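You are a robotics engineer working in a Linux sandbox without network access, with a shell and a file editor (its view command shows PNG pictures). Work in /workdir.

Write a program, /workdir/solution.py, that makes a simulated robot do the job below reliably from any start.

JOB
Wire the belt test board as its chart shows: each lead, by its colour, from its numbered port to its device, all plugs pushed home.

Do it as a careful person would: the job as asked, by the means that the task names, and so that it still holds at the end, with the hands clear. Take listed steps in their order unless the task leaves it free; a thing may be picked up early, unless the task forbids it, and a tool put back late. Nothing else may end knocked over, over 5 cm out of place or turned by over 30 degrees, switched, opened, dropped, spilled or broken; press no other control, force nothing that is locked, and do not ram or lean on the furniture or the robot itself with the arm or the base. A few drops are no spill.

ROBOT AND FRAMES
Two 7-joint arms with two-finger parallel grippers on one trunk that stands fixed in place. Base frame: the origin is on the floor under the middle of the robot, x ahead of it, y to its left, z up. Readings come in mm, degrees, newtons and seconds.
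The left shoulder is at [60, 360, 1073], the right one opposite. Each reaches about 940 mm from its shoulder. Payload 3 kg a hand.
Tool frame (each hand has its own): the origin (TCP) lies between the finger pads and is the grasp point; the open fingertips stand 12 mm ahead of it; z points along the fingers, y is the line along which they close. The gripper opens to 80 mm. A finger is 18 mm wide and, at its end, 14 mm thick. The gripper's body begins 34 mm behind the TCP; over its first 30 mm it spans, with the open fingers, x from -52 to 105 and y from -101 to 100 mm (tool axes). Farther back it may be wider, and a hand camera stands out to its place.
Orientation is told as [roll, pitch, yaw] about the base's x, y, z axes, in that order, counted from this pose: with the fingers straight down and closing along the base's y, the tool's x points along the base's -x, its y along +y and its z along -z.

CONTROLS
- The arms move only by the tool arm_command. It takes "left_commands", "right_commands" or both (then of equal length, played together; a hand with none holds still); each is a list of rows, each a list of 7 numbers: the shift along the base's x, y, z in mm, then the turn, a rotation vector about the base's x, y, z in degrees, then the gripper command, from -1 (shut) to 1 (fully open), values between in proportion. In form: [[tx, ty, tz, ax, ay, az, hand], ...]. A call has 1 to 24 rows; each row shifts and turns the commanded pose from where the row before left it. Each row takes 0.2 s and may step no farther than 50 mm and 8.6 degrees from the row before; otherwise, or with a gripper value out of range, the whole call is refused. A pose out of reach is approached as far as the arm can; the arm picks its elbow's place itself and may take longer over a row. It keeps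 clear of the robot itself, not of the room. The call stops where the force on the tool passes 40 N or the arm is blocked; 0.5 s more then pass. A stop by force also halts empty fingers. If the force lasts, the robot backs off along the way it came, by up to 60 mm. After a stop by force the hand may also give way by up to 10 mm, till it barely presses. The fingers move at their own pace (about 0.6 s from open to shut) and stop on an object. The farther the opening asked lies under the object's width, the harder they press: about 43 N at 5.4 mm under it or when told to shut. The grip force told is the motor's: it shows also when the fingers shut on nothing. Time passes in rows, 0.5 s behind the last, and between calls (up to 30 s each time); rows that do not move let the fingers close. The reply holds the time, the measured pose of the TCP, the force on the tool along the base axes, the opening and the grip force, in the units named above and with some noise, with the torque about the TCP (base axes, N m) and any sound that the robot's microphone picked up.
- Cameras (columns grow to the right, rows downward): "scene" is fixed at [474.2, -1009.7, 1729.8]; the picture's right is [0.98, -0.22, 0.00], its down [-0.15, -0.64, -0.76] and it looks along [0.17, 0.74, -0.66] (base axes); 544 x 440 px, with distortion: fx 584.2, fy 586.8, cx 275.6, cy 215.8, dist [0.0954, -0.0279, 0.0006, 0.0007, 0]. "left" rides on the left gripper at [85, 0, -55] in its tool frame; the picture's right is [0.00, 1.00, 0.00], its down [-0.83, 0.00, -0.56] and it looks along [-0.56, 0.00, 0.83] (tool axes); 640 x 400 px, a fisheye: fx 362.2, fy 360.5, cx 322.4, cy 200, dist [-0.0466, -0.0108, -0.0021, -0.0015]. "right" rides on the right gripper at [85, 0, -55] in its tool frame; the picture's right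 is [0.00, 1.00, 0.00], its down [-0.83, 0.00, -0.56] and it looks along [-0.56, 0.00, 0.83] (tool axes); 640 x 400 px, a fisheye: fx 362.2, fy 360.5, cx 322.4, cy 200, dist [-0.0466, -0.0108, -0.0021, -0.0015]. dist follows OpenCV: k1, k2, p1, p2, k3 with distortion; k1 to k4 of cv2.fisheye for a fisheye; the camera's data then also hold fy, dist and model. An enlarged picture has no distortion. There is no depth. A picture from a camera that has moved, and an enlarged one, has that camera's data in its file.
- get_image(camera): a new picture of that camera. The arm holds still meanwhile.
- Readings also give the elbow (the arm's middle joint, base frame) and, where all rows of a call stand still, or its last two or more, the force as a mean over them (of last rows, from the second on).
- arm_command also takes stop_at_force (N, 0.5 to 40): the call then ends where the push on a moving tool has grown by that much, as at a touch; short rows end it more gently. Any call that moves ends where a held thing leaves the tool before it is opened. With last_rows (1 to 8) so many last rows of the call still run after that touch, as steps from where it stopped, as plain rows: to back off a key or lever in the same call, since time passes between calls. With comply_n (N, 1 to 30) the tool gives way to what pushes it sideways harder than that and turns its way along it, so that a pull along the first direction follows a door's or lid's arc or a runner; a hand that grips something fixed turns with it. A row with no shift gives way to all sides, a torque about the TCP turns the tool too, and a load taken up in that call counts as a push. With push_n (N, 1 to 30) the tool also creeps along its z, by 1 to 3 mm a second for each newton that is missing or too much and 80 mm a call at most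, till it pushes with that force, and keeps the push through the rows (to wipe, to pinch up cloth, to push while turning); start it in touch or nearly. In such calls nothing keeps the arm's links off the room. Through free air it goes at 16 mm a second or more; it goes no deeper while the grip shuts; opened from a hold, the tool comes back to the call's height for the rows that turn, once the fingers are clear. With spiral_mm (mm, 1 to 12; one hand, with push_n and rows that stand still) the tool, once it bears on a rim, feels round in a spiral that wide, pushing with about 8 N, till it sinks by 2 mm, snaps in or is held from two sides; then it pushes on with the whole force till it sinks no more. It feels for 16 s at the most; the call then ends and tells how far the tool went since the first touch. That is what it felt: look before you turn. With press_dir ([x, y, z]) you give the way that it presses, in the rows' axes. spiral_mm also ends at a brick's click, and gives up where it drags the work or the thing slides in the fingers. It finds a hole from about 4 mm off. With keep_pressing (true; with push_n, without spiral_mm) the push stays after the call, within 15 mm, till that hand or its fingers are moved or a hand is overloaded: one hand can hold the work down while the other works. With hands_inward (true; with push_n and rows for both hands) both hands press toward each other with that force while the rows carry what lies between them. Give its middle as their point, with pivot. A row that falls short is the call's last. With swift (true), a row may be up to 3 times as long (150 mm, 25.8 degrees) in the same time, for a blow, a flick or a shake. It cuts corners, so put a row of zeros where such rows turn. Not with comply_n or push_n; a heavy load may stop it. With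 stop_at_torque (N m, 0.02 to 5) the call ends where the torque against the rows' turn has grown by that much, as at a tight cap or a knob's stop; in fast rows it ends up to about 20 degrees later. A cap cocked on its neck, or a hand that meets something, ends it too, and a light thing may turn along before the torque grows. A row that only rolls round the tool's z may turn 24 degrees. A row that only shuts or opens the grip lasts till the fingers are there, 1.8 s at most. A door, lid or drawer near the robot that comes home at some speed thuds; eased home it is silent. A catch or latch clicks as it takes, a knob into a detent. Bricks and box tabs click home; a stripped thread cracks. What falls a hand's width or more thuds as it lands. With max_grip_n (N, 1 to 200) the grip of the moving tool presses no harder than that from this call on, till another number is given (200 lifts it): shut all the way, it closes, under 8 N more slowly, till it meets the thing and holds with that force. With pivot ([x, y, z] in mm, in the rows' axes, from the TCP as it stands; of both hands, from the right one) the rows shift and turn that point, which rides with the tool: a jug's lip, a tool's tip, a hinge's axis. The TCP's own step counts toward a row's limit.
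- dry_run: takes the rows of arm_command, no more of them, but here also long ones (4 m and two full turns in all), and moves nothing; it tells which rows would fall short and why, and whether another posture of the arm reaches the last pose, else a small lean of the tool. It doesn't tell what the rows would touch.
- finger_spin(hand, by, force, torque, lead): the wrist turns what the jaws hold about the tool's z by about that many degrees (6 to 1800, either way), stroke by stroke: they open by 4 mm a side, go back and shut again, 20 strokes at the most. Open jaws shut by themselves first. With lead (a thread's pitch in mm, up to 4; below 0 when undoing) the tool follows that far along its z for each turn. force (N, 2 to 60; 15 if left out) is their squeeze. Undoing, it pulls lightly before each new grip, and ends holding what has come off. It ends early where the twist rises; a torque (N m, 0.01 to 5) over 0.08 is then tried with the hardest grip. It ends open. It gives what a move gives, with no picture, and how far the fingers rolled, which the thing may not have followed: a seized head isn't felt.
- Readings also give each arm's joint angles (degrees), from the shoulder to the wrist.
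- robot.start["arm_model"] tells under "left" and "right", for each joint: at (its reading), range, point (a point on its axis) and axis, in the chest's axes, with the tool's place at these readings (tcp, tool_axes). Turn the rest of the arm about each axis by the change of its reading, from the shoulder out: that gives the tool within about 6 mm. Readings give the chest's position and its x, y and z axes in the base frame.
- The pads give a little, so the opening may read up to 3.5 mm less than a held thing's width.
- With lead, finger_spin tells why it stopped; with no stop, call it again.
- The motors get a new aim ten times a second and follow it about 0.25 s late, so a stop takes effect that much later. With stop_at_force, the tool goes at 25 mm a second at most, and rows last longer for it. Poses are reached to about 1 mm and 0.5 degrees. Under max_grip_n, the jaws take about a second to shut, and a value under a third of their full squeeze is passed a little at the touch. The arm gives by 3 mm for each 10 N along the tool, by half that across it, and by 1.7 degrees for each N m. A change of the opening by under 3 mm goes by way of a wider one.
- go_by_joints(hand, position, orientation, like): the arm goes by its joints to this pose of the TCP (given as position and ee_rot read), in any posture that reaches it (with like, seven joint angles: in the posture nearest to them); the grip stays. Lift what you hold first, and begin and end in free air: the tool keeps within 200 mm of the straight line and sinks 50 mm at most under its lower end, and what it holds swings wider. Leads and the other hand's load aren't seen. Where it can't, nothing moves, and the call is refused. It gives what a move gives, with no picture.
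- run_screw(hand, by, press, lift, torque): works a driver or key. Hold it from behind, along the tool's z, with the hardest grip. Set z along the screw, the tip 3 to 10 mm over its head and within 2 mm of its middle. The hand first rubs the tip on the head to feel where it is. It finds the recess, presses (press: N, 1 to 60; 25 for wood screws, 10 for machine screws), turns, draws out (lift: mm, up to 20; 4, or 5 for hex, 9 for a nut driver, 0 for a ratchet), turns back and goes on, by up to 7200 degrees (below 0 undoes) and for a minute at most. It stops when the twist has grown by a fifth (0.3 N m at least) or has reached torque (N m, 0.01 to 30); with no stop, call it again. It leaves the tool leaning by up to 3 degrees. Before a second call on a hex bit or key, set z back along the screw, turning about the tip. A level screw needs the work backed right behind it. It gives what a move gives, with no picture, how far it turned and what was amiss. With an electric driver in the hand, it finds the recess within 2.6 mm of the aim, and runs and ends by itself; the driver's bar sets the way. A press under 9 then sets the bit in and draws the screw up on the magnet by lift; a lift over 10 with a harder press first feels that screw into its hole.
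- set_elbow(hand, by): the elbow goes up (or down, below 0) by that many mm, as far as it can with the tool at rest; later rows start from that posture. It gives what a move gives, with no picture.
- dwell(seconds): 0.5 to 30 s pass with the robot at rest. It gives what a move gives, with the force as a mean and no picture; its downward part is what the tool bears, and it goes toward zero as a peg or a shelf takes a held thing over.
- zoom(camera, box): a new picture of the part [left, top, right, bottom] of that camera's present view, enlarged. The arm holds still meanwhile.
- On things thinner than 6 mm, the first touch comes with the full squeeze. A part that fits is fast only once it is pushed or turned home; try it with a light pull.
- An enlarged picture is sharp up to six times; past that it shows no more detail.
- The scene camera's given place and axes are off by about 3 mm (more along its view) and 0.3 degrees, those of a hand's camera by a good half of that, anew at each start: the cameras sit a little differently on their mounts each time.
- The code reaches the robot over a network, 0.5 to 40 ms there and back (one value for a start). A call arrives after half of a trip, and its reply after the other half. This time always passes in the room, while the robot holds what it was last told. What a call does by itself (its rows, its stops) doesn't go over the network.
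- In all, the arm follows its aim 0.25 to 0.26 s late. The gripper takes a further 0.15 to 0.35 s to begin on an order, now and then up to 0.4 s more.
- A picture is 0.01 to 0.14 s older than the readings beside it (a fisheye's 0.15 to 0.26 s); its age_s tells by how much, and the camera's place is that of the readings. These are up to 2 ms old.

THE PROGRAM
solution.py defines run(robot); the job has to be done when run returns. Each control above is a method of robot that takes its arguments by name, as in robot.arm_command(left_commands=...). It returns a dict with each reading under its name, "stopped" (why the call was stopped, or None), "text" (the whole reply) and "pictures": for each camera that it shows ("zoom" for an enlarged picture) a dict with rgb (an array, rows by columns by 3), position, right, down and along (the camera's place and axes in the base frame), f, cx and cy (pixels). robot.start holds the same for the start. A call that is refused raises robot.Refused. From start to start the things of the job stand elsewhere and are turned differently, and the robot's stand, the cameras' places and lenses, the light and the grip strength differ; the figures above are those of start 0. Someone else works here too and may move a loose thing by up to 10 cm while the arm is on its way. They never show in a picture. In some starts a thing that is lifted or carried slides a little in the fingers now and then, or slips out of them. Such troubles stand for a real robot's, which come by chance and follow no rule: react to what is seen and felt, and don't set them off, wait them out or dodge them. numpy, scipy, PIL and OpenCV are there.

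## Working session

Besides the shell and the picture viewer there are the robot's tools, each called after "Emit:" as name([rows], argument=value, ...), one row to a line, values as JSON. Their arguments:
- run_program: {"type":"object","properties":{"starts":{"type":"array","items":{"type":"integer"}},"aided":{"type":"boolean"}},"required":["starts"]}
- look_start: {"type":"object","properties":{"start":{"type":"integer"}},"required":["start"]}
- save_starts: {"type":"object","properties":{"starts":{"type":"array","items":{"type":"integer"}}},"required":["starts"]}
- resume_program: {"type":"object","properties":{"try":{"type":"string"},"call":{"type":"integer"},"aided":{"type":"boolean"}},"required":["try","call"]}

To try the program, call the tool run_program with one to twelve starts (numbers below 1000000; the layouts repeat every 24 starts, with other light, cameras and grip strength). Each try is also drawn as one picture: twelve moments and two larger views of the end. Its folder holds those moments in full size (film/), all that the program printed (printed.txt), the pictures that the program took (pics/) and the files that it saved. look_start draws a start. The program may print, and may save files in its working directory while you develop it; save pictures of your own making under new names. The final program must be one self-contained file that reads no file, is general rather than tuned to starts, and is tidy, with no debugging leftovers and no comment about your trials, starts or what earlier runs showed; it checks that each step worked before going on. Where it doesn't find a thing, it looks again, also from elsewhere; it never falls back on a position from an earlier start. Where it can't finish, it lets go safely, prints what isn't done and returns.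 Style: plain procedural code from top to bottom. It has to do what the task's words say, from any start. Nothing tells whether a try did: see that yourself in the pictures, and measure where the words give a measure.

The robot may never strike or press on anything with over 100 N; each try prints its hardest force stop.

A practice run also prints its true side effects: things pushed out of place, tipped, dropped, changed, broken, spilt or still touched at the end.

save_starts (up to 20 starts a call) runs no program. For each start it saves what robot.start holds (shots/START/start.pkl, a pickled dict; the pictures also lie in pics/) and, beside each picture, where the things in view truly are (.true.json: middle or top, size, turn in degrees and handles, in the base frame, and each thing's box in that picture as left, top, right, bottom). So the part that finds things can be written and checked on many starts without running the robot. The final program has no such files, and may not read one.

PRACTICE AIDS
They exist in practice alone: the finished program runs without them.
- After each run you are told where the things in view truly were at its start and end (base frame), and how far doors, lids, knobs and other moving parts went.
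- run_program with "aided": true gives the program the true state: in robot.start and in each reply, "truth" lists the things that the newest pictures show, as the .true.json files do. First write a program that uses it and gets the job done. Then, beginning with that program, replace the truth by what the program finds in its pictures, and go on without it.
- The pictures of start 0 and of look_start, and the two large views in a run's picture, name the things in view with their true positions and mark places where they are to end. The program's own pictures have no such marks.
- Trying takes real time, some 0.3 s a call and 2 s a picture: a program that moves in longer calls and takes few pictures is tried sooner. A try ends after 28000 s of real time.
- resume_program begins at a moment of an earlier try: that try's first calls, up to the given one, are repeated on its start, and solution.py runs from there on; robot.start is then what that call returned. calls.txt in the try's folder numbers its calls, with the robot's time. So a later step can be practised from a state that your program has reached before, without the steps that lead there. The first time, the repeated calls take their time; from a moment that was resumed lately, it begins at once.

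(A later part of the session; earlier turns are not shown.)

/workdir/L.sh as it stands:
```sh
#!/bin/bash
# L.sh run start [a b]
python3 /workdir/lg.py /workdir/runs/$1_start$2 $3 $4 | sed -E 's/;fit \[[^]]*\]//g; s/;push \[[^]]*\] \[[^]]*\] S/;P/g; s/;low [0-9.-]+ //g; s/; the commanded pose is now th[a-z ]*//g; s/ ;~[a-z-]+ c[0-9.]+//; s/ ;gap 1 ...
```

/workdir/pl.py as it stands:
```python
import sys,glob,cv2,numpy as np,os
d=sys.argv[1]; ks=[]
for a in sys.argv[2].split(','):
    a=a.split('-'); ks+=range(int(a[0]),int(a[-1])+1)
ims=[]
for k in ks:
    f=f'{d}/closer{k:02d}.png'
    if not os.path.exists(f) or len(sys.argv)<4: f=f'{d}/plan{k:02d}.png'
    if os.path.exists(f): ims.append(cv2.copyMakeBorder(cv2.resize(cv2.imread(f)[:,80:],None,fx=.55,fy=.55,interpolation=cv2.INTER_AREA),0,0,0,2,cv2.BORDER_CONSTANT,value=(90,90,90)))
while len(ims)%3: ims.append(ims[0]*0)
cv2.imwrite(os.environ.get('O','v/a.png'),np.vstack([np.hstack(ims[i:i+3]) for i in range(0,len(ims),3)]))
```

Emit:
run_program(starts=[114,18,42,66,100,102,107,113,117,119,104,77], aided=true)

```text
start 114: the program ran to its end; ended at 1033 s after 528 calls; force stops 0; side effects: wi yellow lead a on the floor; wi yellow lead b on the floor; picture: runs/035_start114/film.png
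truly, at the start (base frame, mm): yellow lead middle [692.0, 475.0, 743.0]; yellow plug middle [674.0, 333.0, 747.0], turned 3.0 degrees; yellow plug middle [721.0, 335.0, 747.0], turned -178.0 degrees; green lead middle [692.0, -325.0, 744.0]; green plug middle [696.0, -182.0, 747.0], turned 169.0 degrees; green plug middle [743.0, -191.0, 747.0], turned 169.0 degrees; orange lead middle [620.0, 504.0, 743.0]; orange plug middle [582.0, 366.0, 747.0], turned -5.0 degrees; orange plug middle [629.0, 361.0, 747.0], turned 174.0 degrees; blue lead middle [684.0, -221.0, 743.0]; blue plug middle [679.0, -78.0, 747.0], turned 172.0 degrees; blue plug middle [727.0, -84.0, 747.0], turned 171.0 degrees; purple lead middle [676.0, 155.0, 743.0]; purple plug middle [575.0, 53.0, 747.0], turned -35.0 degrees; purple plug middle [614.0, 25.0, 747.0], turned 144.0 degrees
truly, at the end (base frame, mm): yellow lead middle [557.0, 19.0, 3.0]; yellow plug middle [427.0, 151.0, 8.0], turned -139.0 degrees; yellow plug middle [439.0, -80.0, 8.0], turned 105.0 degrees; green lead middle [664.0, 290.0, 778.0]; green plug middle [770.0, 142.0, 791.0], turned 68.0 degrees; green plug middle [770.0, 435.0, 792.0], turned 94.0 degrees; orange lead middle [687.0, -74.0, 777.0]; orange plug middle [770.0, 99.0, 792.0], turned 94.0 degrees; orange plug middle [770.0, -245.0, 792.0], turned -91.0 degrees; blue lead middle [650.0, 185.0, 768.0]; blue plug middle [770.0, 58.0, 792.0], turned 91.0 degrees; blue plug middle [770.0, 310.0, 792.0], turned -91.0 degrees; purple lead middle [638.0, -67.0, 763.0]; purple plug middle [770.0, -155.0, 792.0], turned 93.0 degrees; purple plug middle [770.0, 16.0, 792.0], turned 93.0 degrees
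Stopped: no loose plug could be found and reached
Not done: 2 of the yellow lead's plugs.
end 1032.7 turns 23

start 18: the program ran to its end; ended at 952 s after 495 calls; force stops 1, the hardest at 40 N; side effects: wi orange lead a on the floor; wi orange lead b on the floor; picture: runs/035_start18/film.png
truly, at the start (base frame, mm): yellow lead middle [692.0, 475.0, 743.0]; yellow plug middle [674.0, 333.0, 747.0], turned 3.0 degrees; yellow plug middle [721.0, 335.0, 747.0], turned -178.0 degrees; green lead middle [692.0, -325.0, 744.0]; green plug middle [696.0, -182.0, 747.0], turned 169.0 degrees; green plug middle [743.0, -191.0, 747.0], turned 169.0 degrees; orange lead middle [620.0, 504.0, 743.0]; orange plug middle [582.0, 366.0, 747.0], turned -5.0 degrees; orange plug middle [629.0, 361.0, 747.0], turned 174.0 degrees; blue lead middle [684.0, -221.0, 743.0]; blue plug middle [679.0, -78.0, 747.0], turned 172.0 degrees; blue plug middle [727.0, -84.0, 747.0], turned 171.0 degrees; purple lead middle [676.0, 155.0, 743.0]; purple plug middle [575.0, 53.0, 747.0], turned -35.0 degrees; purple plug middle [614.0, 25.0, 747.0], turned 144.0 degrees
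truly, at the end (base frame, mm): yellow lead middle [671.0, 54.0, 772.0]; yellow plug middle [770.0, 184.0, 792.0], turned 87.0 degrees; yellow plug middle [770.0, -75.0, 792.0], turned 93.0 degrees; green lead middle [655.0, 290.0, 787.0]; green plug middle [770.0, 142.0, 792.0], turned -92.0 degrees; green plug middle [770.0, 435.0, 791.0], turned -105.0 degrees; orange lead middle [367.0, -35.0, 6.0]; orange plug middle [394.0, 181.0, 8.0], turned -10.0 degrees; orange plug middle [503.0, -206.0, 8.0], turned 51.0 degrees; blue lead middle [665.0, 183.0, 775.0]; blue plug middle [770.0, 58.0, 792.0], turned -86.0 degrees; blue plug middle [770.0, 310.0, 792.0], turned -90.0 degrees; purple lead middle [637.0, -71.0, 766.0]; purple plug middle [770.0, -155.0, 792.0], turned 90.0 degrees; purple plug middle [770.0, 16.0, 792.0], turned 91.0 degrees
Stopped: no loose plug could be found and reached
Not done: 2 of the orange lead's plugs.
end 952.0 turns 21

start 42: the program ran to its end; ended at 1203 s after 614 calls; force stops 0; side effects: none; picture: runs/035_start42/film.png
truly, at the start (base frame, mm): yellow lead middle [692.0, 475.0, 743.0]; yellow plug middle [674.0, 333.0, 747.0], turned 3.0 degrees; yellow plug middle [721.0, 335.0, 747.0], turned -178.0 degrees; green lead middle [692.0, -325.0, 744.0]; green plug middle [696.0, -182.0, 747.0], turned 169.0 degrees; green plug middle [743.0, -191.0, 747.0], turned 169.0 degrees; orange lead middle [620.0, 504.0, 743.0]; orange plug middle [582.0, 366.0, 747.0], turned -5.0 degrees; orange plug middle [629.0, 361.0, 747.0], turned 174.0 degrees; blue lead middle [684.0, -221.0, 743.0]; blue plug middle [679.0, -78.0, 747.0], turned 172.0 degrees; blue plug middle [727.0, -84.0, 747.0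], turned 171.0 degrees; purple lead middle [676.0, 155.0, 743.0]; purple plug middle [575.0, 53.0, 747.0], turned -35.0 degrees; purple plug middle [614.0, 25.0, 747.0], turned 144.0 degrees
truly, at the end (base frame, mm): yellow lead middle [673.0, 54.0, 772.0]; yellow plug middle [770.0, 184.0, 792.0], turned 91.0 degrees; yellow plug middle [770.0, -75.0, 792.0], turned 91.0 degrees; green lead middle [680.0, 292.0, 780.0]; green plug middle [770.0, 435.0, 792.0], turned -91.0 degrees; green plug middle [770.0, 142.0, 792.0], turned -89.0 degrees; orange lead middle [685.0, -71.0, 777.0]; orange plug middle [770.0, 100.0, 792.0], turned 95.0 degrees; orange plug middle [770.0, -244.0, 791.0], turned -98.0 degrees; blue lead middle [678.0, 186.0, 785.0]; blue plug middle [770.0, 310.0, 793.0], turned 81.0 degrees; blue plug middle [770.0, 58.0, 792.0], turned 88.0 degrees; purple lead middle [638.0, -65.0, 763.0]; purple plug middle [770.0, -155.0, 791.0], turned 100.0 degrees; purple plug middle [770.0, 16.0, 792.0], turned 93.0 degrees
All leads are wired as the chart shows, and all plugs were seen to be home.
end 1203.4 turns 22

start 66: the program ran to its end; ended at 1086 s after 568 calls; force stops 0; side effects: none; picture: runs/035_start66/film.png
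truly, at the start (base frame, mm): yellow lead middle [692.0, 475.0, 743.0]; yellow plug middle [674.0, 333.0, 747.0], turned 3.0 degrees; yellow plug middle [721.0, 335.0, 747.0], turned -178.0 degrees; green lead middle [692.0, -325.0, 744.0]; green plug middle [696.0, -182.0, 747.0], turned 169.0 degrees; green plug middle [743.0, -191.0, 747.0], turned 169.0 degrees; orange lead middle [620.0, 504.0, 743.0]; orange plug middle [582.0, 366.0, 747.0], turned -5.0 degrees; orange plug middle [629.0, 361.0, 747.0], turned 174.0 degrees; blue lead middle [684.0, -221.0, 743.0]; blue plug middle [679.0, -78.0, 747.0], turned 172.0 degrees; blue plug middle [727.0, -84.0, 747.0], turned 171.0 degrees; purple lead middle [676.0, 155.0, 743.0]; purple plug middle [575.0, 53.0, 747.0], turned -35.0 degrees; purple plug middle [614.0, 25.0, 747.0], turned 144.0 degrees
truly, at the end (base frame, mm): yellow lead middle [692.0, 49.0, 783.0]; yellow plug middle [770.0, 184.0, 792.0], turned -91.0 degrees; yellow plug middle [770.0, -75.0, 792.0], turned 90.0 degrees; green lead middle [654.0, 287.0, 776.0]; green plug middle [770.0, 435.0, 792.0], turned -94.0 degrees; green plug middle [770.0, 142.0, 792.0], turned -91.0 degrees; orange lead middle [689.0, -68.0, 780.0]; orange plug middle [770.0, 100.0, 792.0], turned 91.0 degrees; orange plug middle [770.0, -244.0, 792.0], turned -94.0 degrees; blue lead middle [657.0, 192.0, 772.0]; blue plug middle [770.0, 310.0, 792.0], turned -90.0 degrees; blue plug middle [770.0, 58.0, 792.0], turned 89.0 degrees; purple lead middle [638.0, -71.0, 764.0]; purple plug middle [770.0, -155.0, 792.0], turned -92.0 degrees; purple plug middle [770.0, 16.0, 792.0], turned 94.0 degrees
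All leads are wired as the chart shows, and all plugs were seen to be home.
end 1085.5 turns 19

start 100: the program ran to its end; ended at 1350 s after 709 calls; force stops 0; side effects: none; picture: runs/035_start100/film.png
truly, at the start (base frame, mm): yellow lead middle [751.0, 321.0, 743.0]; yellow plug middle [691.0, 206.0, 747.0], turned -37.0 degrees; yellow plug middle [729.0, 177.0, 747.0], turned 142.0 degrees; green lead middle [633.0, -388.0, 744.0]; green plug middle [576.0, -253.0, 747.0], turned 15.0 degrees; green plug middle [618.0, -248.0, 747.0], turned 15.0 degrees; orange lead middle [620.0, 319.0, 743.0]; orange plug middle [573.0, 184.0, 747.0], turned -9.0 degrees; orange plug middle [620.0, 176.0, 747.0], turned 170.0 degrees; blue lead middle [685.0, -391.0, 744.0]; blue plug middle [673.0, -250.0, 747.0], turned 175.0 degrees; blue plug middle [721.0, -251.0, 747.0], turned 175.0 degrees; purple lead middle [644.0, 82.0, 743.0]; purple plug middle [649.0, -53.0, 747.0], turned 18.0 degrees; purple plug middle [695.0, -39.0, 747.0], turned -163.0 degrees
truly, at the end (base frame, mm): yellow lead middle [678.0, -42.0, 768.0]; yellow plug middle [770.0, 84.0, 792.0], turned 93.0 degrees; yellow plug middle [770.0, -175.0, 792.0], turned 89.0 degrees; green lead middle [672.0, 189.0, 775.0]; green plug middle [770.0, 42.0, 792.0], turned -90.0 degrees; green plug middle [770.0, 335.0, 792.0], turned -88.0 degrees; orange lead middle [681.0, -173.0, 774.0]; orange plug middle [770.0, 0.0, 791.0], turned -128.0 degrees; orange plug middle [770.0, -345.0, 792.0], turned -91.0 degrees; blue lead middle [695.0, 92.0, 774.0]; blue plug middle [770.0, 210.0, 792.0], turned -92.0 degrees; blue plug middle [770.0, -42.0, 792.0],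 turned 91.0 degrees; purple lead middle [730.0, -209.0, 765.0]; purple plug middle [770.0, -84.0, 792.0], turned 88.0 degrees; purple plug middle [770.0, -255.0, 792.0], turned 92.0 degrees
All leads are wired as the chart shows, and all plugs were seen to be home.
end 1349.6 turns 27

start 102: the program ran to its end; ended at 1316 s after 648 calls; force stops 0; side effects: none; picture: runs/035_start102/film.png
truly, at the start (base frame, mm): yellow lead middle [727.0, 328.0, 743.0]; yellow plug middle [688.0, 190.0, 747.0], turned -6.0 degrees; yellow plug middle [735.0, 184.0, 747.0], turned 173.0 degrees; green lead middle [621.0, -427.0, 743.0]; green plug middle [592.0, -287.0, 747.0], turned 26.0 degrees; green plug middle [640.0, -285.0, 747.0], turned 3.0 degrees; orange lead middle [596.0, 301.0, 743.0]; orange plug middle [577.0, 159.0, 747.0], turned 3.0 degrees; orange plug middle [625.0, 161.0, 747.0], turned -178.0 degrees; blue lead middle [742.0, -420.0, 743.0]; blue plug middle [684.0, -291.0, 747.0], turned -163.0 degrees; blue plug middle [729.0, -276.0, 747.0], turned -163.0 degrees; purple lead middle [672.0, 35.0, 743.0]; purple plug middle [678.0, -108.0, 747.0], turned 12.0 degrees; purple plug middle [724.0, -98.0, 747.0], turned -169.0 degrees
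truly, at the end (base frame, mm): yellow lead middle [668.0, -95.0, 775.0]; yellow plug middle [770.0, 34.0, 792.0], turned -91.0 degrees; yellow plug middle [770.0, -225.0, 792.0], turned -102.0 degrees; green lead middle [666.0, 138.0, 775.0]; green plug middle [770.0, -8.0, 792.0], turned -90.0 degrees; green plug middle [770.0, 285.0, 792.0], turned -90.0 degrees; orange lead middle [673.0, -222.0, 784.0]; orange plug middle [770.0, -50.0, 792.0], turned 91.0 degrees; orange plug middle [770.0, -395.0, 792.0], turned -90.0 degrees; blue lead middle [649.0, 40.0, 774.0]; blue plug middle [770.0, -92.0, 792.0], turned 87.0 degrees; blue plug middle [770.0, 160.0, 792.0], turned -91.0 degrees; purple lead middle [638.0, -220.0, 764.0]; purple plug middle [770.0, -305.0, 792.0], turned -91.0 degrees; purple plug middle [770.0, -134.0, 792.0], turned 91.0 degrees
All leads are wired as the chart shows, and all plugs were seen to be home.
end 1316.2 turns 24

start 107: the program ran to its end; ended at 1190 s after 632 calls; force stops 0; side effects: none; picture: runs/035_start107/film.png
truly, at the start (base frame, mm): yellow lead middle [756.0, 345.0, 743.0]; yellow plug middle [696.0, 218.0, 747.0], turned -22.0 degrees; yellow plug middle [741.0, 200.0, 747.0], turned 158.0 degrees; green lead middle [628.0, -450.0, 743.0]; green plug middle [582.0, -314.0, 747.0], turned 32.0 degrees; green plug middle [629.0, -307.0, 747.0], turned 10.0 degrees; orange lead middle [627.0, 277.0, 743.0]; orange plug middle [575.0, 144.0, 747.0], turned -11.0 degrees; orange plug middle [621.0, 134.0, 747.0], turned 168.0 degrees; blue lead middle [744.0, -366.0, 743.0]; blue plug middle [701.0, -231.0, 747.0], turned -170.0 degrees; blue plug middle [748.0, -222.0,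 747.0], turned -170.0 degrees; purple lead middle [705.0, 62.0, 743.0]; purple plug middle [639.0, -66.0, 747.0], turned -17.0 degrees; purple plug middle [685.0, -80.0, 747.0], turned 162.0 degrees
truly, at the end (base frame, mm): yellow lead middle [683.0, -113.0, 781.0]; yellow plug middle [770.0, 34.0, 792.0], turned 92.0 degrees; yellow plug middle [770.0, -225.0, 792.0], turned 85.0 degrees; green lead middle [661.0, 134.0, 769.0]; green plug middle [770.0, 285.0, 792.0], turned 91.0 degrees; green plug middle [770.0, -8.0, 792.0], turned 70.0 degrees; orange lead middle [682.0, -223.0, 776.0]; orange plug middle [770.0, -50.0, 792.0], turned 91.0 degrees; orange plug middle [770.0, -395.0, 792.0], turned 90.0 degrees; blue lead middle [657.0, 34.0, 778.0]; blue plug middle [770.0, -92.0, 792.0], turned 90.0 degrees; blue plug middle [770.0, 160.0, 792.0], turned -88.0 degrees; purple lead middle [638.0, -220.0, 764.0]; purple plug middle [770.0, -305.0, 792.0], turned 91.0 degrees; purple plug middle [770.0, -134.0, 792.0], turned 90.0 degrees
All leads are wired as the chart shows, and all plugs were seen to be home.
end 1190.2 turns 22

start 113: the program ran to its end; ended at 1617 s after 782 calls; force stops 0; side effects: none; picture: runs/035_start113/film.png
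truly, at the start (base frame, mm): yellow lead middle [762.0, 388.0, 743.0]; yellow plug middle [699.0, 272.0, 747.0], turned -34.0 degrees; yellow plug middle [738.0, 244.0, 747.0], turned 145.0 degrees; green lead middle [610.0, -329.0, 743.0]; green plug middle [568.0, -192.0, 747.0], turned 31.0 degrees; green plug middle [616.0, -186.0, 747.0], turned 8.0 degrees; orange lead middle [686.0, 241.0, 743.0]; orange plug middle [697.0, 150.0, 747.0], turned -33.0 degrees; orange plug middle [737.0, 123.0, 747.0], turned 146.0 degrees; blue lead middle [740.0, -364.0, 743.0]; blue plug middle [677.0, -239.0, 747.0], turned -157.0 degrees; blue plug middle [721.0, -220.0, 747.0], turned -158.0 degrees; purple lead middle [611.0, 67.0, 743.0]; purple plug middle [573.0, -71.0, 747.0], turned -5.0 degrees; purple plug middle [620.0, -76.0, 747.0], turned 174.0 degrees
truly, at the end (base frame, mm): yellow lead middle [689.0, -70.0, 774.0]; yellow plug middle [770.0, 84.0, 792.0], turned 94.0 degrees; yellow plug middle [770.0, -175.0, 792.0], turned 94.0 degrees; green lead middle [656.0, 189.0, 767.0]; green plug middle [770.0, 335.0, 792.0], turned 91.0 degrees; green plug middle [770.0, 42.0, 792.0], turned 89.0 degrees; orange lead middle [694.0, -181.0, 772.0]; orange plug middle [770.0, 0.0, 792.0], turned 91.0 degrees; orange plug middle [770.0, -345.0, 792.0], turned -94.0 degrees; blue lead middle [661.0, 82.0, 779.0]; blue plug middle [770.0, -42.0, 792.0], turned 89.0 degrees; blue plug middle [770.0, 210.0, 792.0], turned -87.0 degrees; purple lead middle [642.0, -179.0, 760.0]; purple plug middle [770.0, -255.0, 792.0], turned -99.0 degrees; purple plug middle [770.0, -84.0, 792.0], turned 92.0 degrees
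All leads are wired as the chart shows, and all plugs were seen to be home.
end 1616.9 turns 31

start 117: the program ran to its end; ended at 1184 s after 601 calls; force stops 0; side effects: none; picture: runs/035_start117/film.png
truly, at the start (base frame, mm): yellow lead middle [736.0, 263.0, 743.0]; yellow plug middle [685.0, 131.0, 747.0], turned -14.0 degrees; yellow plug middle [731.0, 119.0, 747.0], turned 166.0 degrees; green lead middle [703.0, -260.0, 743.0]; green plug middle [702.0, -116.0, 747.0], turned 170.0 degrees; green plug middle [749.0, -124.0, 747.0], turned -9.0 degrees; orange lead middle [584.0, 378.0, 743.0]; orange plug middle [573.0, 235.0, 747.0], turned 6.0 degrees; orange plug middle [621.0, 240.0, 747.0], turned -175.0 degrees; blue lead middle [665.0, -336.0, 744.0]; blue plug middle [677.0, -193.0, 747.0], turned -15.0 degrees; blue plug middle [724.0, -206.0, 747.0], turned -14.0 degrees; purple lead middle [643.0, 92.0, 743.0]; purple plug middle [652.0, -52.0, 747.0], turned 14.0 degrees; purple plug middle [699.0, -41.0, 747.0], turned -167.0 degrees
truly, at the end (base frame, mm): yellow lead middle [683.0, -64.0, 781.0]; yellow plug middle [770.0, 84.0, 792.0], turned 80.0 degrees; yellow plug middle [770.0, -175.0, 792.0], turned 92.0 degrees; green lead middle [663.0, 187.0, 778.0]; green plug middle [770.0, 42.0, 792.0], turned -91.0 degrees; green plug middle [771.0, 335.0, 792.0], turned -90.0 degrees; orange lead middle [677.0, -172.0, 773.0]; orange plug middle [770.0, 0.0, 792.0], turned -91.0 degrees; orange plug middle [770.0, -345.0, 791.0], turned -96.0 degrees; blue lead middle [648.0, 81.0, 767.0]; blue plug middle [770.0, 210.0, 792.0], turned -90.0 degrees; blue plug middle [770.0, -42.0, 792.0],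 turned -86.0 degrees; purple lead middle [639.0, -169.0, 762.0]; purple plug middle [770.0, -255.0, 792.0], turned 92.0 degrees; purple plug middle [770.0, -84.0, 792.0], turned 92.0 degrees
All leads are wired as the chart shows, and all plugs were seen to be home.
end 1183.5 turns 21

start 119: the program ran to its end; ended at 1369 s after 723 calls; force stops 0; side effects: none; picture: runs/035_start119/film.png
truly, at the start (base frame, mm): yellow lead middle [741.0, 315.0, 743.0]; yellow plug middle [678.0, 188.0, 747.0], turned -20.0 degrees; yellow plug middle [722.0, 172.0, 747.0], turned 159.0 degrees; green lead middle [561.0, -430.0, 743.0]; green plug middle [572.0, -287.0, 747.0], turned 161.0 degrees; green plug middle [619.0, -299.0, 747.0], turned -14.0 degrees; orange lead middle [612.0, 359.0, 743.0]; orange plug middle [589.0, 218.0, 747.0], turned 1.0 degrees; orange plug middle [636.0, 218.0, 747.0], turned 180.0 degrees; blue lead middle [664.0, -415.0, 743.0]; blue plug middle [670.0, -272.0, 747.0], turned 168.0 degrees; blue plug middle [717.0, -282.0, 747.0], turned 167.0 degrees; purple lead middle [669.0, 74.0, 743.0]; purple plug middle [664.0, -66.0, 747.0], turned 0.0 degrees; purple plug middle [711.0, -66.0, 747.0], turned 180.0 degrees
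truly, at the end (base frame, mm): yellow lead middle [681.0, -119.0, 780.0]; yellow plug middle [770.0, 34.0, 792.0], turned 93.0 degrees; yellow plug middle [770.0, -225.0, 792.0], turned 90.0 degrees; green lead middle [670.0, 138.0, 775.0]; green plug middle [770.0, -8.0, 792.0], turned -77.0 degrees; green plug middle [770.0, 285.0, 792.0], turned -91.0 degrees; orange lead middle [678.0, -225.0, 775.0]; orange plug middle [770.0, -50.0, 792.0], turned 95.0 degrees; orange plug middle [770.0, -395.0, 792.0], turned 91.0 degrees; blue lead middle [661.0, 34.0, 778.0]; blue plug middle [770.0, -92.0, 792.0], turned 90.0 degrees; blue plug middle [770.0, 160.0, 792.0], turned -89.0 degrees; purple lead middle [639.0, -226.0, 764.0]; purple plug middle [770.0, -305.0, 792.0], turned 95.0 degrees; purple plug middle [770.0, -134.0, 792.0], turned 93.0 degrees
All leads are wired as the chart shows, and all plugs were seen to be home.
end 1368.9 turns 28

start 104: the program ran to its end; ended at 1176 s after 620 calls; force stops 0; side effects: none; picture: runs/035_start104/film.png
truly, at the start (base frame, mm): yellow lead middle [726.0, 345.0, 743.0]; yellow plug middle [678.0, 207.0, 747.0], turned -10.0 degrees; yellow plug middle [706.0, 209.0, 747.0], turned -19.0 degrees; green lead middle [627.0, -323.0, 743.0]; green plug middle [581.0, -188.0, 747.0], turned 18.0 degrees; green plug middle [629.0, -180.0, 747.0], turned 10.0 degrees; orange lead middle [721.0, 242.0, 744.0]; orange plug middle [689.0, 102.0, 747.0], turned 177.0 degrees; orange plug middle [736.0, 99.0, 747.0], turned 176.0 degrees; blue lead middle [729.0, -386.0, 743.0]; blue plug middle [668.0, -256.0, 747.0], turned -165.0 degrees; blue plug middle [715.0, -243.0, 747.0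], turned -166.0 degrees; purple lead middle [687.0, 57.0, 743.0]; purple plug middle [701.0, -62.0, 747.0], turned -12.0 degrees; purple plug middle [747.0, -72.0, 747.0], turned 168.0 degrees
truly, at the end (base frame, mm): yellow lead middle [672.0, -45.0, 773.0]; yellow plug middle [770.0, 84.0, 792.0], turned 91.0 degrees; yellow plug middle [770.0, -175.0, 791.0], turned 96.0 degrees; green lead middle [659.0, 185.0, 767.0]; green plug middle [770.0, 335.0, 792.0], turned 91.0 degrees; green plug middle [770.0, 42.0, 792.0], turned 89.0 degrees; orange lead middle [679.0, -173.0, 774.0]; orange plug middle [770.0, 0.0, 792.0], turned 92.0 degrees; orange plug middle [770.0, -345.0, 792.0], turned 99.0 degrees; blue lead middle [662.0, 85.0, 781.0]; blue plug middle [770.0, -42.0, 792.0], turned -89.0 degrees; blue plug middle [770.0, 210.0, 792.0], turned 91.0 degrees; purple lead middle [648.0, -200.0, 765.0]; purple plug middle [770.0, -255.0, 792.0], turned 94.0 degrees; purple plug middle [770.0, -84.0, 792.0], turned 78.0 degrees
All leads are wired as the chart shows, and all plugs were seen to be home.
end 1175.8 turns 22

start 77: the program ran to its end; ended at 1208 s after 628 calls; force stops 0; side effects: none; picture: runs/035_start77/film.png
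truly, at the start (base frame, mm): yellow lead middle [660.0, 402.0, 744.0]; yellow plug middle [674.0, 259.0, 747.0], turned 19.0 degrees; yellow plug middle [723.0, 273.0, 748.0], turned -96.0 degrees; green lead middle [559.0, -317.0, 743.0]; green plug middle [579.0, -175.0, 747.0], turned -18.0 degrees; green plug middle [625.0, -190.0, 747.0], turned -18.0 degrees; orange lead middle [721.0, 319.0, 743.0]; orange plug middle [684.0, 181.0, 747.0], turned 174.0 degrees; orange plug middle [731.0, 176.0, 747.0], turned 174.0 degrees; blue lead middle [700.0, -278.0, 743.0]; blue plug middle [696.0, -135.0, 747.0], turned 172.0 degrees; blue plug middle [743.0, -142.0, 747.0], turned 171.0 degrees; purple lead middle [617.0, 120.0, 743.0]; purple plug middle [635.0, -22.0, 747.0], turned 17.0 degrees; purple plug middle [681.0, -9.0, 747.0], turned -164.0 degrees
truly, at the end (base frame, mm): yellow lead middle [677.0, 1.0, 769.0]; yellow plug middle [770.0, 134.0, 791.0], turned -99.0 degrees; yellow plug middle [770.0, -125.0, 792.0], turned -90.0 degrees; green lead middle [660.0, 237.0, 767.0]; green plug middle [770.0, 385.0, 792.0], turned 92.0 degrees; green plug middle [770.0, 92.0, 792.0], turned 88.0 degrees; orange lead middle [675.0, -122.0, 780.0]; orange plug middle [770.0, 50.0, 792.0], turned -91.0 degrees; orange plug middle [770.0, -295.0, 792.0], turned -95.0 degrees; blue lead middle [663.0, 137.0, 781.0]; blue plug middle [770.0, 8.0, 792.0], turned 91.0 degrees; blue plug middle [771.0, 260.0, 792.0], turned 90.0 degrees; purple lead middle [666.0, -147.0, 764.0]; purple plug middle [770.0, -34.0, 792.0], turned -91.0 degrees; purple plug middle [770.0, -205.0, 791.0], turned 93.0 degrees
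All leads are wired as the chart shows, and all plugs were seen to be home.
end 1208.0 turns 23
```

```bash
cd /workdir; W=330 ./L.sh 035 114 | head -40; echo; W=330 ./L.sh 035 18 | head -40; grep -h "STOP\|HARD" runs/035_*/log.txt
```

```text
 ;ELBOW arm_command [264.9, 475.3, 1301.1] [50.4, -367.4, 1397.5] [685.6, 428.7, 853.5] [0.0, -15.2, -15.2] ;ELBOW n8 arm_command [298.0, 440.2, 1283.7] [50.4, -367.4, 1397.5] [702.3, 297.8, 851.8] [-0.1, -9.7, -34.8]
1 t=62 R green>pull - c0.6 yaw -31 s-1 w14 b235 at -117,-518 ;gap 3.4
2 t=104 R blue>pull - c0.8 yaw -1 s-1 w19 b235 at -115,-517 ;gap 2.8
3 t=140 L purple>-84 c0.4 yaw -110 s1 w28 at -204,-39 ;unwind left [-16. 6. 14. 123. -2. 54. -2.] [ -9. 6. 7. 124. -4. 51. -77.] ;TEST after tow purple ;tow 186 3.7 False >-160,-80,-90
4 t=236 R purple>-255 c0.4 yaw -70 s1 w28 at -155,-75 ;tow 15 3.3 False P
5 t=292 L purple>-84 c0.0 yaw 68 s-1 w23 at -166,36 P
6 t=334 L orange>0 c0.0 yaw -96 s1 w23 at -201,274 ;unwind left [ 4. 7. -7. 122. 1. 54. -4.] [ 1. 6. -4. 124. -3. 51. -68.] ;TEST at once orange >-172,-48,-90
7 t=398 L orange>0 c0.0 yaw -84 s1 w23 at -167,-42 ;unwind left [ 8. 7. -11. 122. 1. 54. -4.] [ -2. 6. -0. 124. -3. 52. -59.] P
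8 t=444 L orange>-345 relay c0.1 yaw 71 s-1 w23 at -151,349 >-160,-304,-75
9 t=483 R orange>-345 c0.4 yaw -75 s1 w28 at -162,-278 P
10 t=530 L yellow>84 c0.0 yaw -87 s1 w23 at -110,240 ;unwind left [ 10. 7. -13. 122. 2. 54. -4.] [ -1. 6. -1. 124. -3. 52. -62.] ;TEST after tow yellow ;tow 414 0.1 False >-172,-48,-90
11 t=620 R blue>-42 c0.0 yaw 79 s-1 w23 at -158,-444 ;unwind right [ 17. 10. 0. 117. 1. 56. 16.] [ 8. 10. 10. 118. -4. 55. -35.] ;TEST at once blue >-172,16,90
12 t=676 L blue>-42 c0.4 yaw 76 s-1 w28 at -168,10 P N N ;anew blue ;tow 298 0.0 False  0.99 ;P True
15 t=782 L blue>210 c0.0 yaw 76 s-1 w23 at -160,302 P
16 t=826 R green>42 relay c0.0 yaw 101 s-1 w23 at -148,-496 ;unwind right [ 12. 10. 5. 118. 0. 56. 17.] [ 8. 10. 10. 119. -5. 54. -50.] ;TEST natural green >-160,112,90
17 t=887 L green>42 c0.1 yaw 90 s-1 w23 at -157,108 P
18 t=936 L green>335 c0.0 yaw -68 s1 w23 at -175,-298 ;unwind left [ 0. 7. -3. 122. 0. 54. -3.] [ -2. 7. -1. 123. -3. 53. -49.] P N N N N N ;end 1032.7

 ;ELBOW arm_command [265.4, 477.4, 1300.7] [48.5, -374.3, 1401.6] [683.4, 430.0, 852.8] [0.0, -15.2, -14.7] ;ELBOW n8 arm_command [297.4, 444.6, 1285.7] [48.5, -374.3, 1401.6] [700.9, 298.8, 852.6] [0.1, -9.6, -34.9]
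1 t=63 R green>pull - c0.6 yaw 8 s1 w14 b235 at -106,-520 ;gap 3.7
2 t=101 R blue>pull - c4.8 yaw 90 s1 w14 b175 at -73,-465 ;unwind right [ 13. 10. 4. 117. 0. 56. 16.] [ 10. 10. 8. 118. -4. 54. -43.] ;gap 3.5
3 t=140 L purple>-84 c0.4 yaw -110 s1 w28 at -203,-40 ;unwind left [-18. 6. 15. 123. -2. 54. -1.] [-12. 5. 9. 125. -5. 51. -76.] ;HARD n87 in row 8 (left hand): the force on the tool passed its limit at 40 N (th ;TEST after tow purple ;tow 186 3.7 False >-160,-80,-90
4 t=233 R purple>-255 c0.4 yaw -67 s1 w28 at -158,-76 ;tow 15 3.3 False P
5 t=288 L purple>-84 c0.0 yaw 65 s-1 w23 at -157,18 P
6 t=331 L orange>0 c0.0 yaw -97 s1 w23 at -202,275 ;unwind left [ -3. 7. -0. 122. -0. 54. -3.] [ -5. 6. 3. 124. -4. 51. -68.] ;TEST at once orange >-172,-48,-90
7 t=392 L yellow>84 c0.3 yaw -87 s1 w29 at -113,240 ;unwind left [ 8. 6. -11. 123. 1. 54. -4.] [ -3. 6. 1. 124. -4. 52. -61.] ;TEST after tow yellow ;tow 414 0.1 False >-172,-48,-90
8 t=476 L yellow>84 c0.0 yaw -85 s1 w23 at -170,-43 ;unwind left [ 18. 7. -22. 123. 3. 54. -5.] [ -1. 6. -2. 124. -3. 52. -61.] P
9 t=521 L yellow>-175 c0.0 yaw 71 s-1 w23 at -173,376 P
10 t=566 R blue>-42 c0.0 yaw 77 s-1 w23 at -141,-427 ;unwind right [ 12. 11. 6. 117. -0. 56. 17.] [ 8. 10. 10. 117. -4. 55. -34.] ;TEST at once blue >-172,48,90
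11 t=625 L blue>-42 c0.0 yaw 76 s-1 w23 at -173,44 P
12 t=665 R blue>210 relay c0.0 yaw -73 s1 w23 at -173,-362 >-172,128,75
13 t=701 L blue>210 c0.0 yaw 93 s-1 w23 at -171,126 P ;seated blue 210 1.0 true (13, [771.0, 310.0, 792.0], 90)
14 t=744 R green>42 relay c0.0 yaw 109 s-1 w23 at -141,-527 ;unwind right [ 2. 11. 16. 117. -2. 55. 19.] [ 6. 10. 12. 118. -6. 54. -55.] ;TEST natural green >-184,48,90
15 t=802 L green>42 c0.0 yaw 85 s-1 w23 at -186,42 ;tow 382 2.0 False ;ELBOW n418 arm_command [107.8, 426.6, 1386.9] [52.9, -377.2, 1399.0] [687.1, 539.1, 1237.3] [0.1, -39.9, 0.1] ;ELBOW n419 set_elbow [107.8, 426.6, 1386.9] [52.9, -377.2, 1399.0] [687.1, 539.1, 1237.3] [0.1, -39.9, 0.1] P ;unwind left [ 72. 24. -52. 109. 22. 6
16 t=863 L green>335 c0.0 yaw 74 s-1 w23 at -152,397  0.99 ;ELBOW n452 arm_command [328.9, 426.3, 1245.7] [49.4, -374.5, 1401.2] [747.9, 434.8, 799.5] [-0.1, -10.4, -0.5] ;ELBOW n456 arm_command [328.8, 426.2, 1246.2] [49.4, -374.5, 1401.2] [748.1, 433.1, 798.9] [0.0, -10.1, -0.1] ;ELBOW n457 arm_command [339.5, 425.7, 1228.0] [
STOP n370 in row 24 (left hand): the arm was blocked (forearm on something outside [596.7, 294.6, 1251.5] [-0.3, -40.0, 0.4]
STOP n455 in row 16 (left hand): the arm was blocked (forearm on something outside [565.5, 288.6, 1256.5] [0.3, -39.8, 0.0]
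HARD n87 in row 8 (left hand): the force on the tool passed its limit at 40 N (th
```

```bash
cd /workdir && grep -n -A14 "TEST after tow yellow" runs/035_start114/log.txt | cut -c1-200; grep -n -A8 "TEST at once orange" runs/035_start18/log.txt | cut -c1-200; grep -l STOP runs/035_*/log.txt; grep -B8 -A8 STOP runs/035_*/log.txt | cut -c1-220; cat at.py; ls runs/035_start18/film
```

```text
99:TEST after tow yellow
100-tow 414 0.1 False
101-carry True None 13.8 [-0.1 -0.7 -0.9]
102-carry True None 13.8 [ 0.2 -0.4  0.5]
103-carry True None 13.8 [-0.5 -1.1 -0.5]
104-spot (array([-172.,  -48.,   14.]), np.float64(-90.0))
105-carry True None 13.8 [ 0.8 -0.4 -0.1]
106-carry True None 13.8 [ 0.3  0.  -1.2]
107-carry True None 14.1 [0.9 0.1 0. ]
108-carry True None 14.1 [-0.7 -0.4  0. ]
109-leads {'g': 1.9, 'b': -2.3}
110-plan 11 t=620 real 1660 n297 R blue>-42 direct c0.0 yaw 79 s-1 w23 b8 at -158,-444
111-unwind right [ 17.  10.   0. 117.   1.  56.  16.] [  8.  10.  10. 118.  -4.  55. -35.] None
112-closer 11 t=627 real 1678 n301 R blue>-42 direct c0.0 yaw 79 s-1 w23 b8 at -156,-435
113-lowered 1.4 False 13.1
61:TEST at once orange
62-spot (array([-172.,  -48.,   14.]), np.float64(-90.0))
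63-carry True None 14.1 [0.4 0.3 0.1]
64-carry True None 14.1 [ 0.5 -0.3  0. ]
65-carry True None 14.2 [-0.  -0.3  0.6]
66-carry True None 14.2 [-0.3 -0.6 -0.2]
67-leads {'y': -1.7, 'g': 31.4, 'b': 27.7}
68-plan 7 t=392 real 962 n194 L yellow>84 direct c0.3 yaw -87 s1 w29 b8 at -113,240
69-unwind left [  8.   6. -11. 123.   1.  54.  -4.] [ -3.   6.   1. 124.  -4.  52. -61.] None
runs/035_start113/log.txt
runs/035_start113/log.txt-plan 15 t=705 real 1914 n357 none
runs/035_start113/log.txt-anew yellow
runs/035_start113/log.txt-carry True None 13.6 [ 0.8  0.2 -0.4]
runs/035_start113/log.txt-tow 414 2.1 True
runs/035_start113/log.txt-carry True None 13.5 [0.7 0.6 0.6]
runs/035_start113/log.txt-outside [-314.   47.  130.] [-55.  84.  60.]
runs/035_start113/log.txt-ELBOW n369 arm_command [59.3, 431.7, 1394.1] [50.2, -368.0, 1398.9] [471.0, 48.2, 1278.7] [-0.1, -39.7, 0.1]
runs/035_start113/log.txt-carry True None 13.5 [-1.4 -0.4 -0.1]
runs/035_start113/log.txt:STOP n370 in row 24 (left hand): the arm was blocked (forearm on something outside [596.7, 294.6, 1251.5] [-0.3, -40.0, 0.4]
runs/035_start113/log.txt-ELBOW n370 arm_command [48.3, 491.2, 1372.6] [50.2, -368.0, 1398.9] [596.7, 294.6, 1251.5] [-0.3, -40.0, 0.4]
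runs/035_start113/log.txt-carry False stopped in row 24 (left hand): the arm was blocked (forearm on something outside); the commanded pose is now the measured one 13.5 [ 0.5  0.9 -0.1]
runs/035_start113/log.txt-spot (array([-160.,  352.,   14.]), np.float64(90.0))
runs/035_start113/log.txt-ELBOW n371 arm_command [105.2, 437.3, 1387.7] [50.2, -368.0, 1398.9] [597.1, 294.4, 1252.2] [0.1, -10.0, 0.2]
runs/035_start113/log.txt-carry True None 13.5 [ 0.3  0.5 -0.2]
runs/035_start113/log.txt-outside [-314.   47.  130.] [-186.  294.  514.]
runs/035_start113/log.txt-ELBOW n373 arm_command [107.0, 436.7, 1383.9] [50.2, -368.0, 1398.9] [470.3, 45.2, 1151.9] [-0.1, -30.5, 0.1]
runs/035_start113/log.txt-ELBOW n374 arm_command [93.6, 449.8, 1383.9] [50.2, -368.0, 1398.9] [470.3, 45.3, 1278.4] [0.1, -39.8, 0.3]
--
runs/035_start113/log.txt-plan 19 t=926 real 2679 n445 none
runs/035_start113/log.txt-anew yellow
runs/035_start113/log.txt-carry True None 13.8 [ 0.6 -0.2 -0.4]
runs/035_start113/log.txt-tow 414 4.1 True
runs/035_start113/log.txt-carry True None 13.8 [ 0.2 -0.6  1. ]
runs/035_start113/log.txt-outside [-314.  148.  130.] [-56.  83.  60.]
runs/035_start113/log.txt-ELBOW n454 arm_command [10.0, 484.8, 1369.5] [46.4, -366.3, 1397.2] [469.4, 148.6, 1279.4] [-0.1, -40.1, 0.0]
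runs/035_start113/log.txt-carry True None 13.8 [ 0.1  0.3 -0.6]
runs/035_start113/log.txt:STOP n455 in row 16 (left hand): the arm was blocked (forearm on something outside [565.5, 288.6, 1256.5] [0.3, -39.8, 0.0]
runs/035_start113/log.txt-ELBOW n455 arm_command [14.0, 492.1, 1367.8] [46.4, -366.3, 1397.2] [565.5, 288.6, 1256.5] [0.3, -39.8, 0.0]
runs/035_start113/log.txt-carry False stopped in row 16 (left hand): the arm was blocked (forearm on something outside); the commanded pose is now the measured one 13.8 [-0.1  0.3 -0.2]
runs/035_start113/log.txt-spot (array([-184.,  384.,   14.]), np.float64(90.0))
runs/035_start113/log.txt-ELBOW n456 arm_command [80.2, 443.2, 1387.3] [46.4, -366.3, 1397.2] [565.1, 288.4, 1256.6] [0.0, -9.9, 0.0]
runs/035_start113/log.txt-carry True None 13.8 [ 0.6  0.7 -0.2]
runs/035_start113/log.txt-outside [-314.  148.  130.] [-218.  288.  518.]
runs/035_start113/log.txt-ELBOW n458 arm_command [34.2, 492.4, 1370.4] [46.4, -366.3, 1397.2] [471.0, 148.1, 1199.7] [-0.2, -33.8, 0.3]
runs/035_start113/log.txt-ELBOW n459 arm_command [23.8, 495.8, 1370.2] [46.4, -366.3, 1397.2] [471.2, 148.5, 1278.5] [-0.4, -40.0, 0.7]
import sys,glob,re
d=sys.argv[1]; t0,t1=map(float,sys.argv[2:4])
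ts=[float(l.split()[1]) for l in open(d+'/calls.txt') if l.split()[3] in('get_image','zoom')]
fs=sorted((f for f in glob.glob(d+'/pics/*.png') if not f.split('/')[-1].startswith('000')),key=lambda f:int(f.split('/')[-1].split('_')[0]))
if len(ts)!=len(fs): print('mismatch',len(ts),len(fs),file=sys.stderr)
print(' '.join(f for t,f in zip(ts,fs) if t0<=t<=t1))
00_0s.png
01_29s.png
02_82s.png
03_109s.png
04_155s.png
05_212s.png
06_296s.png
07_371s.png
08_526s.png
09_656s.png
10_863s.png
11_952s.png
```

```bash
cd /workdir && python3 pl.py runs/035_start18 4-8 && cp v/a.png v/b.png && python3 pl.py runs/035_start114 7-12
```

```text
(no output)
```

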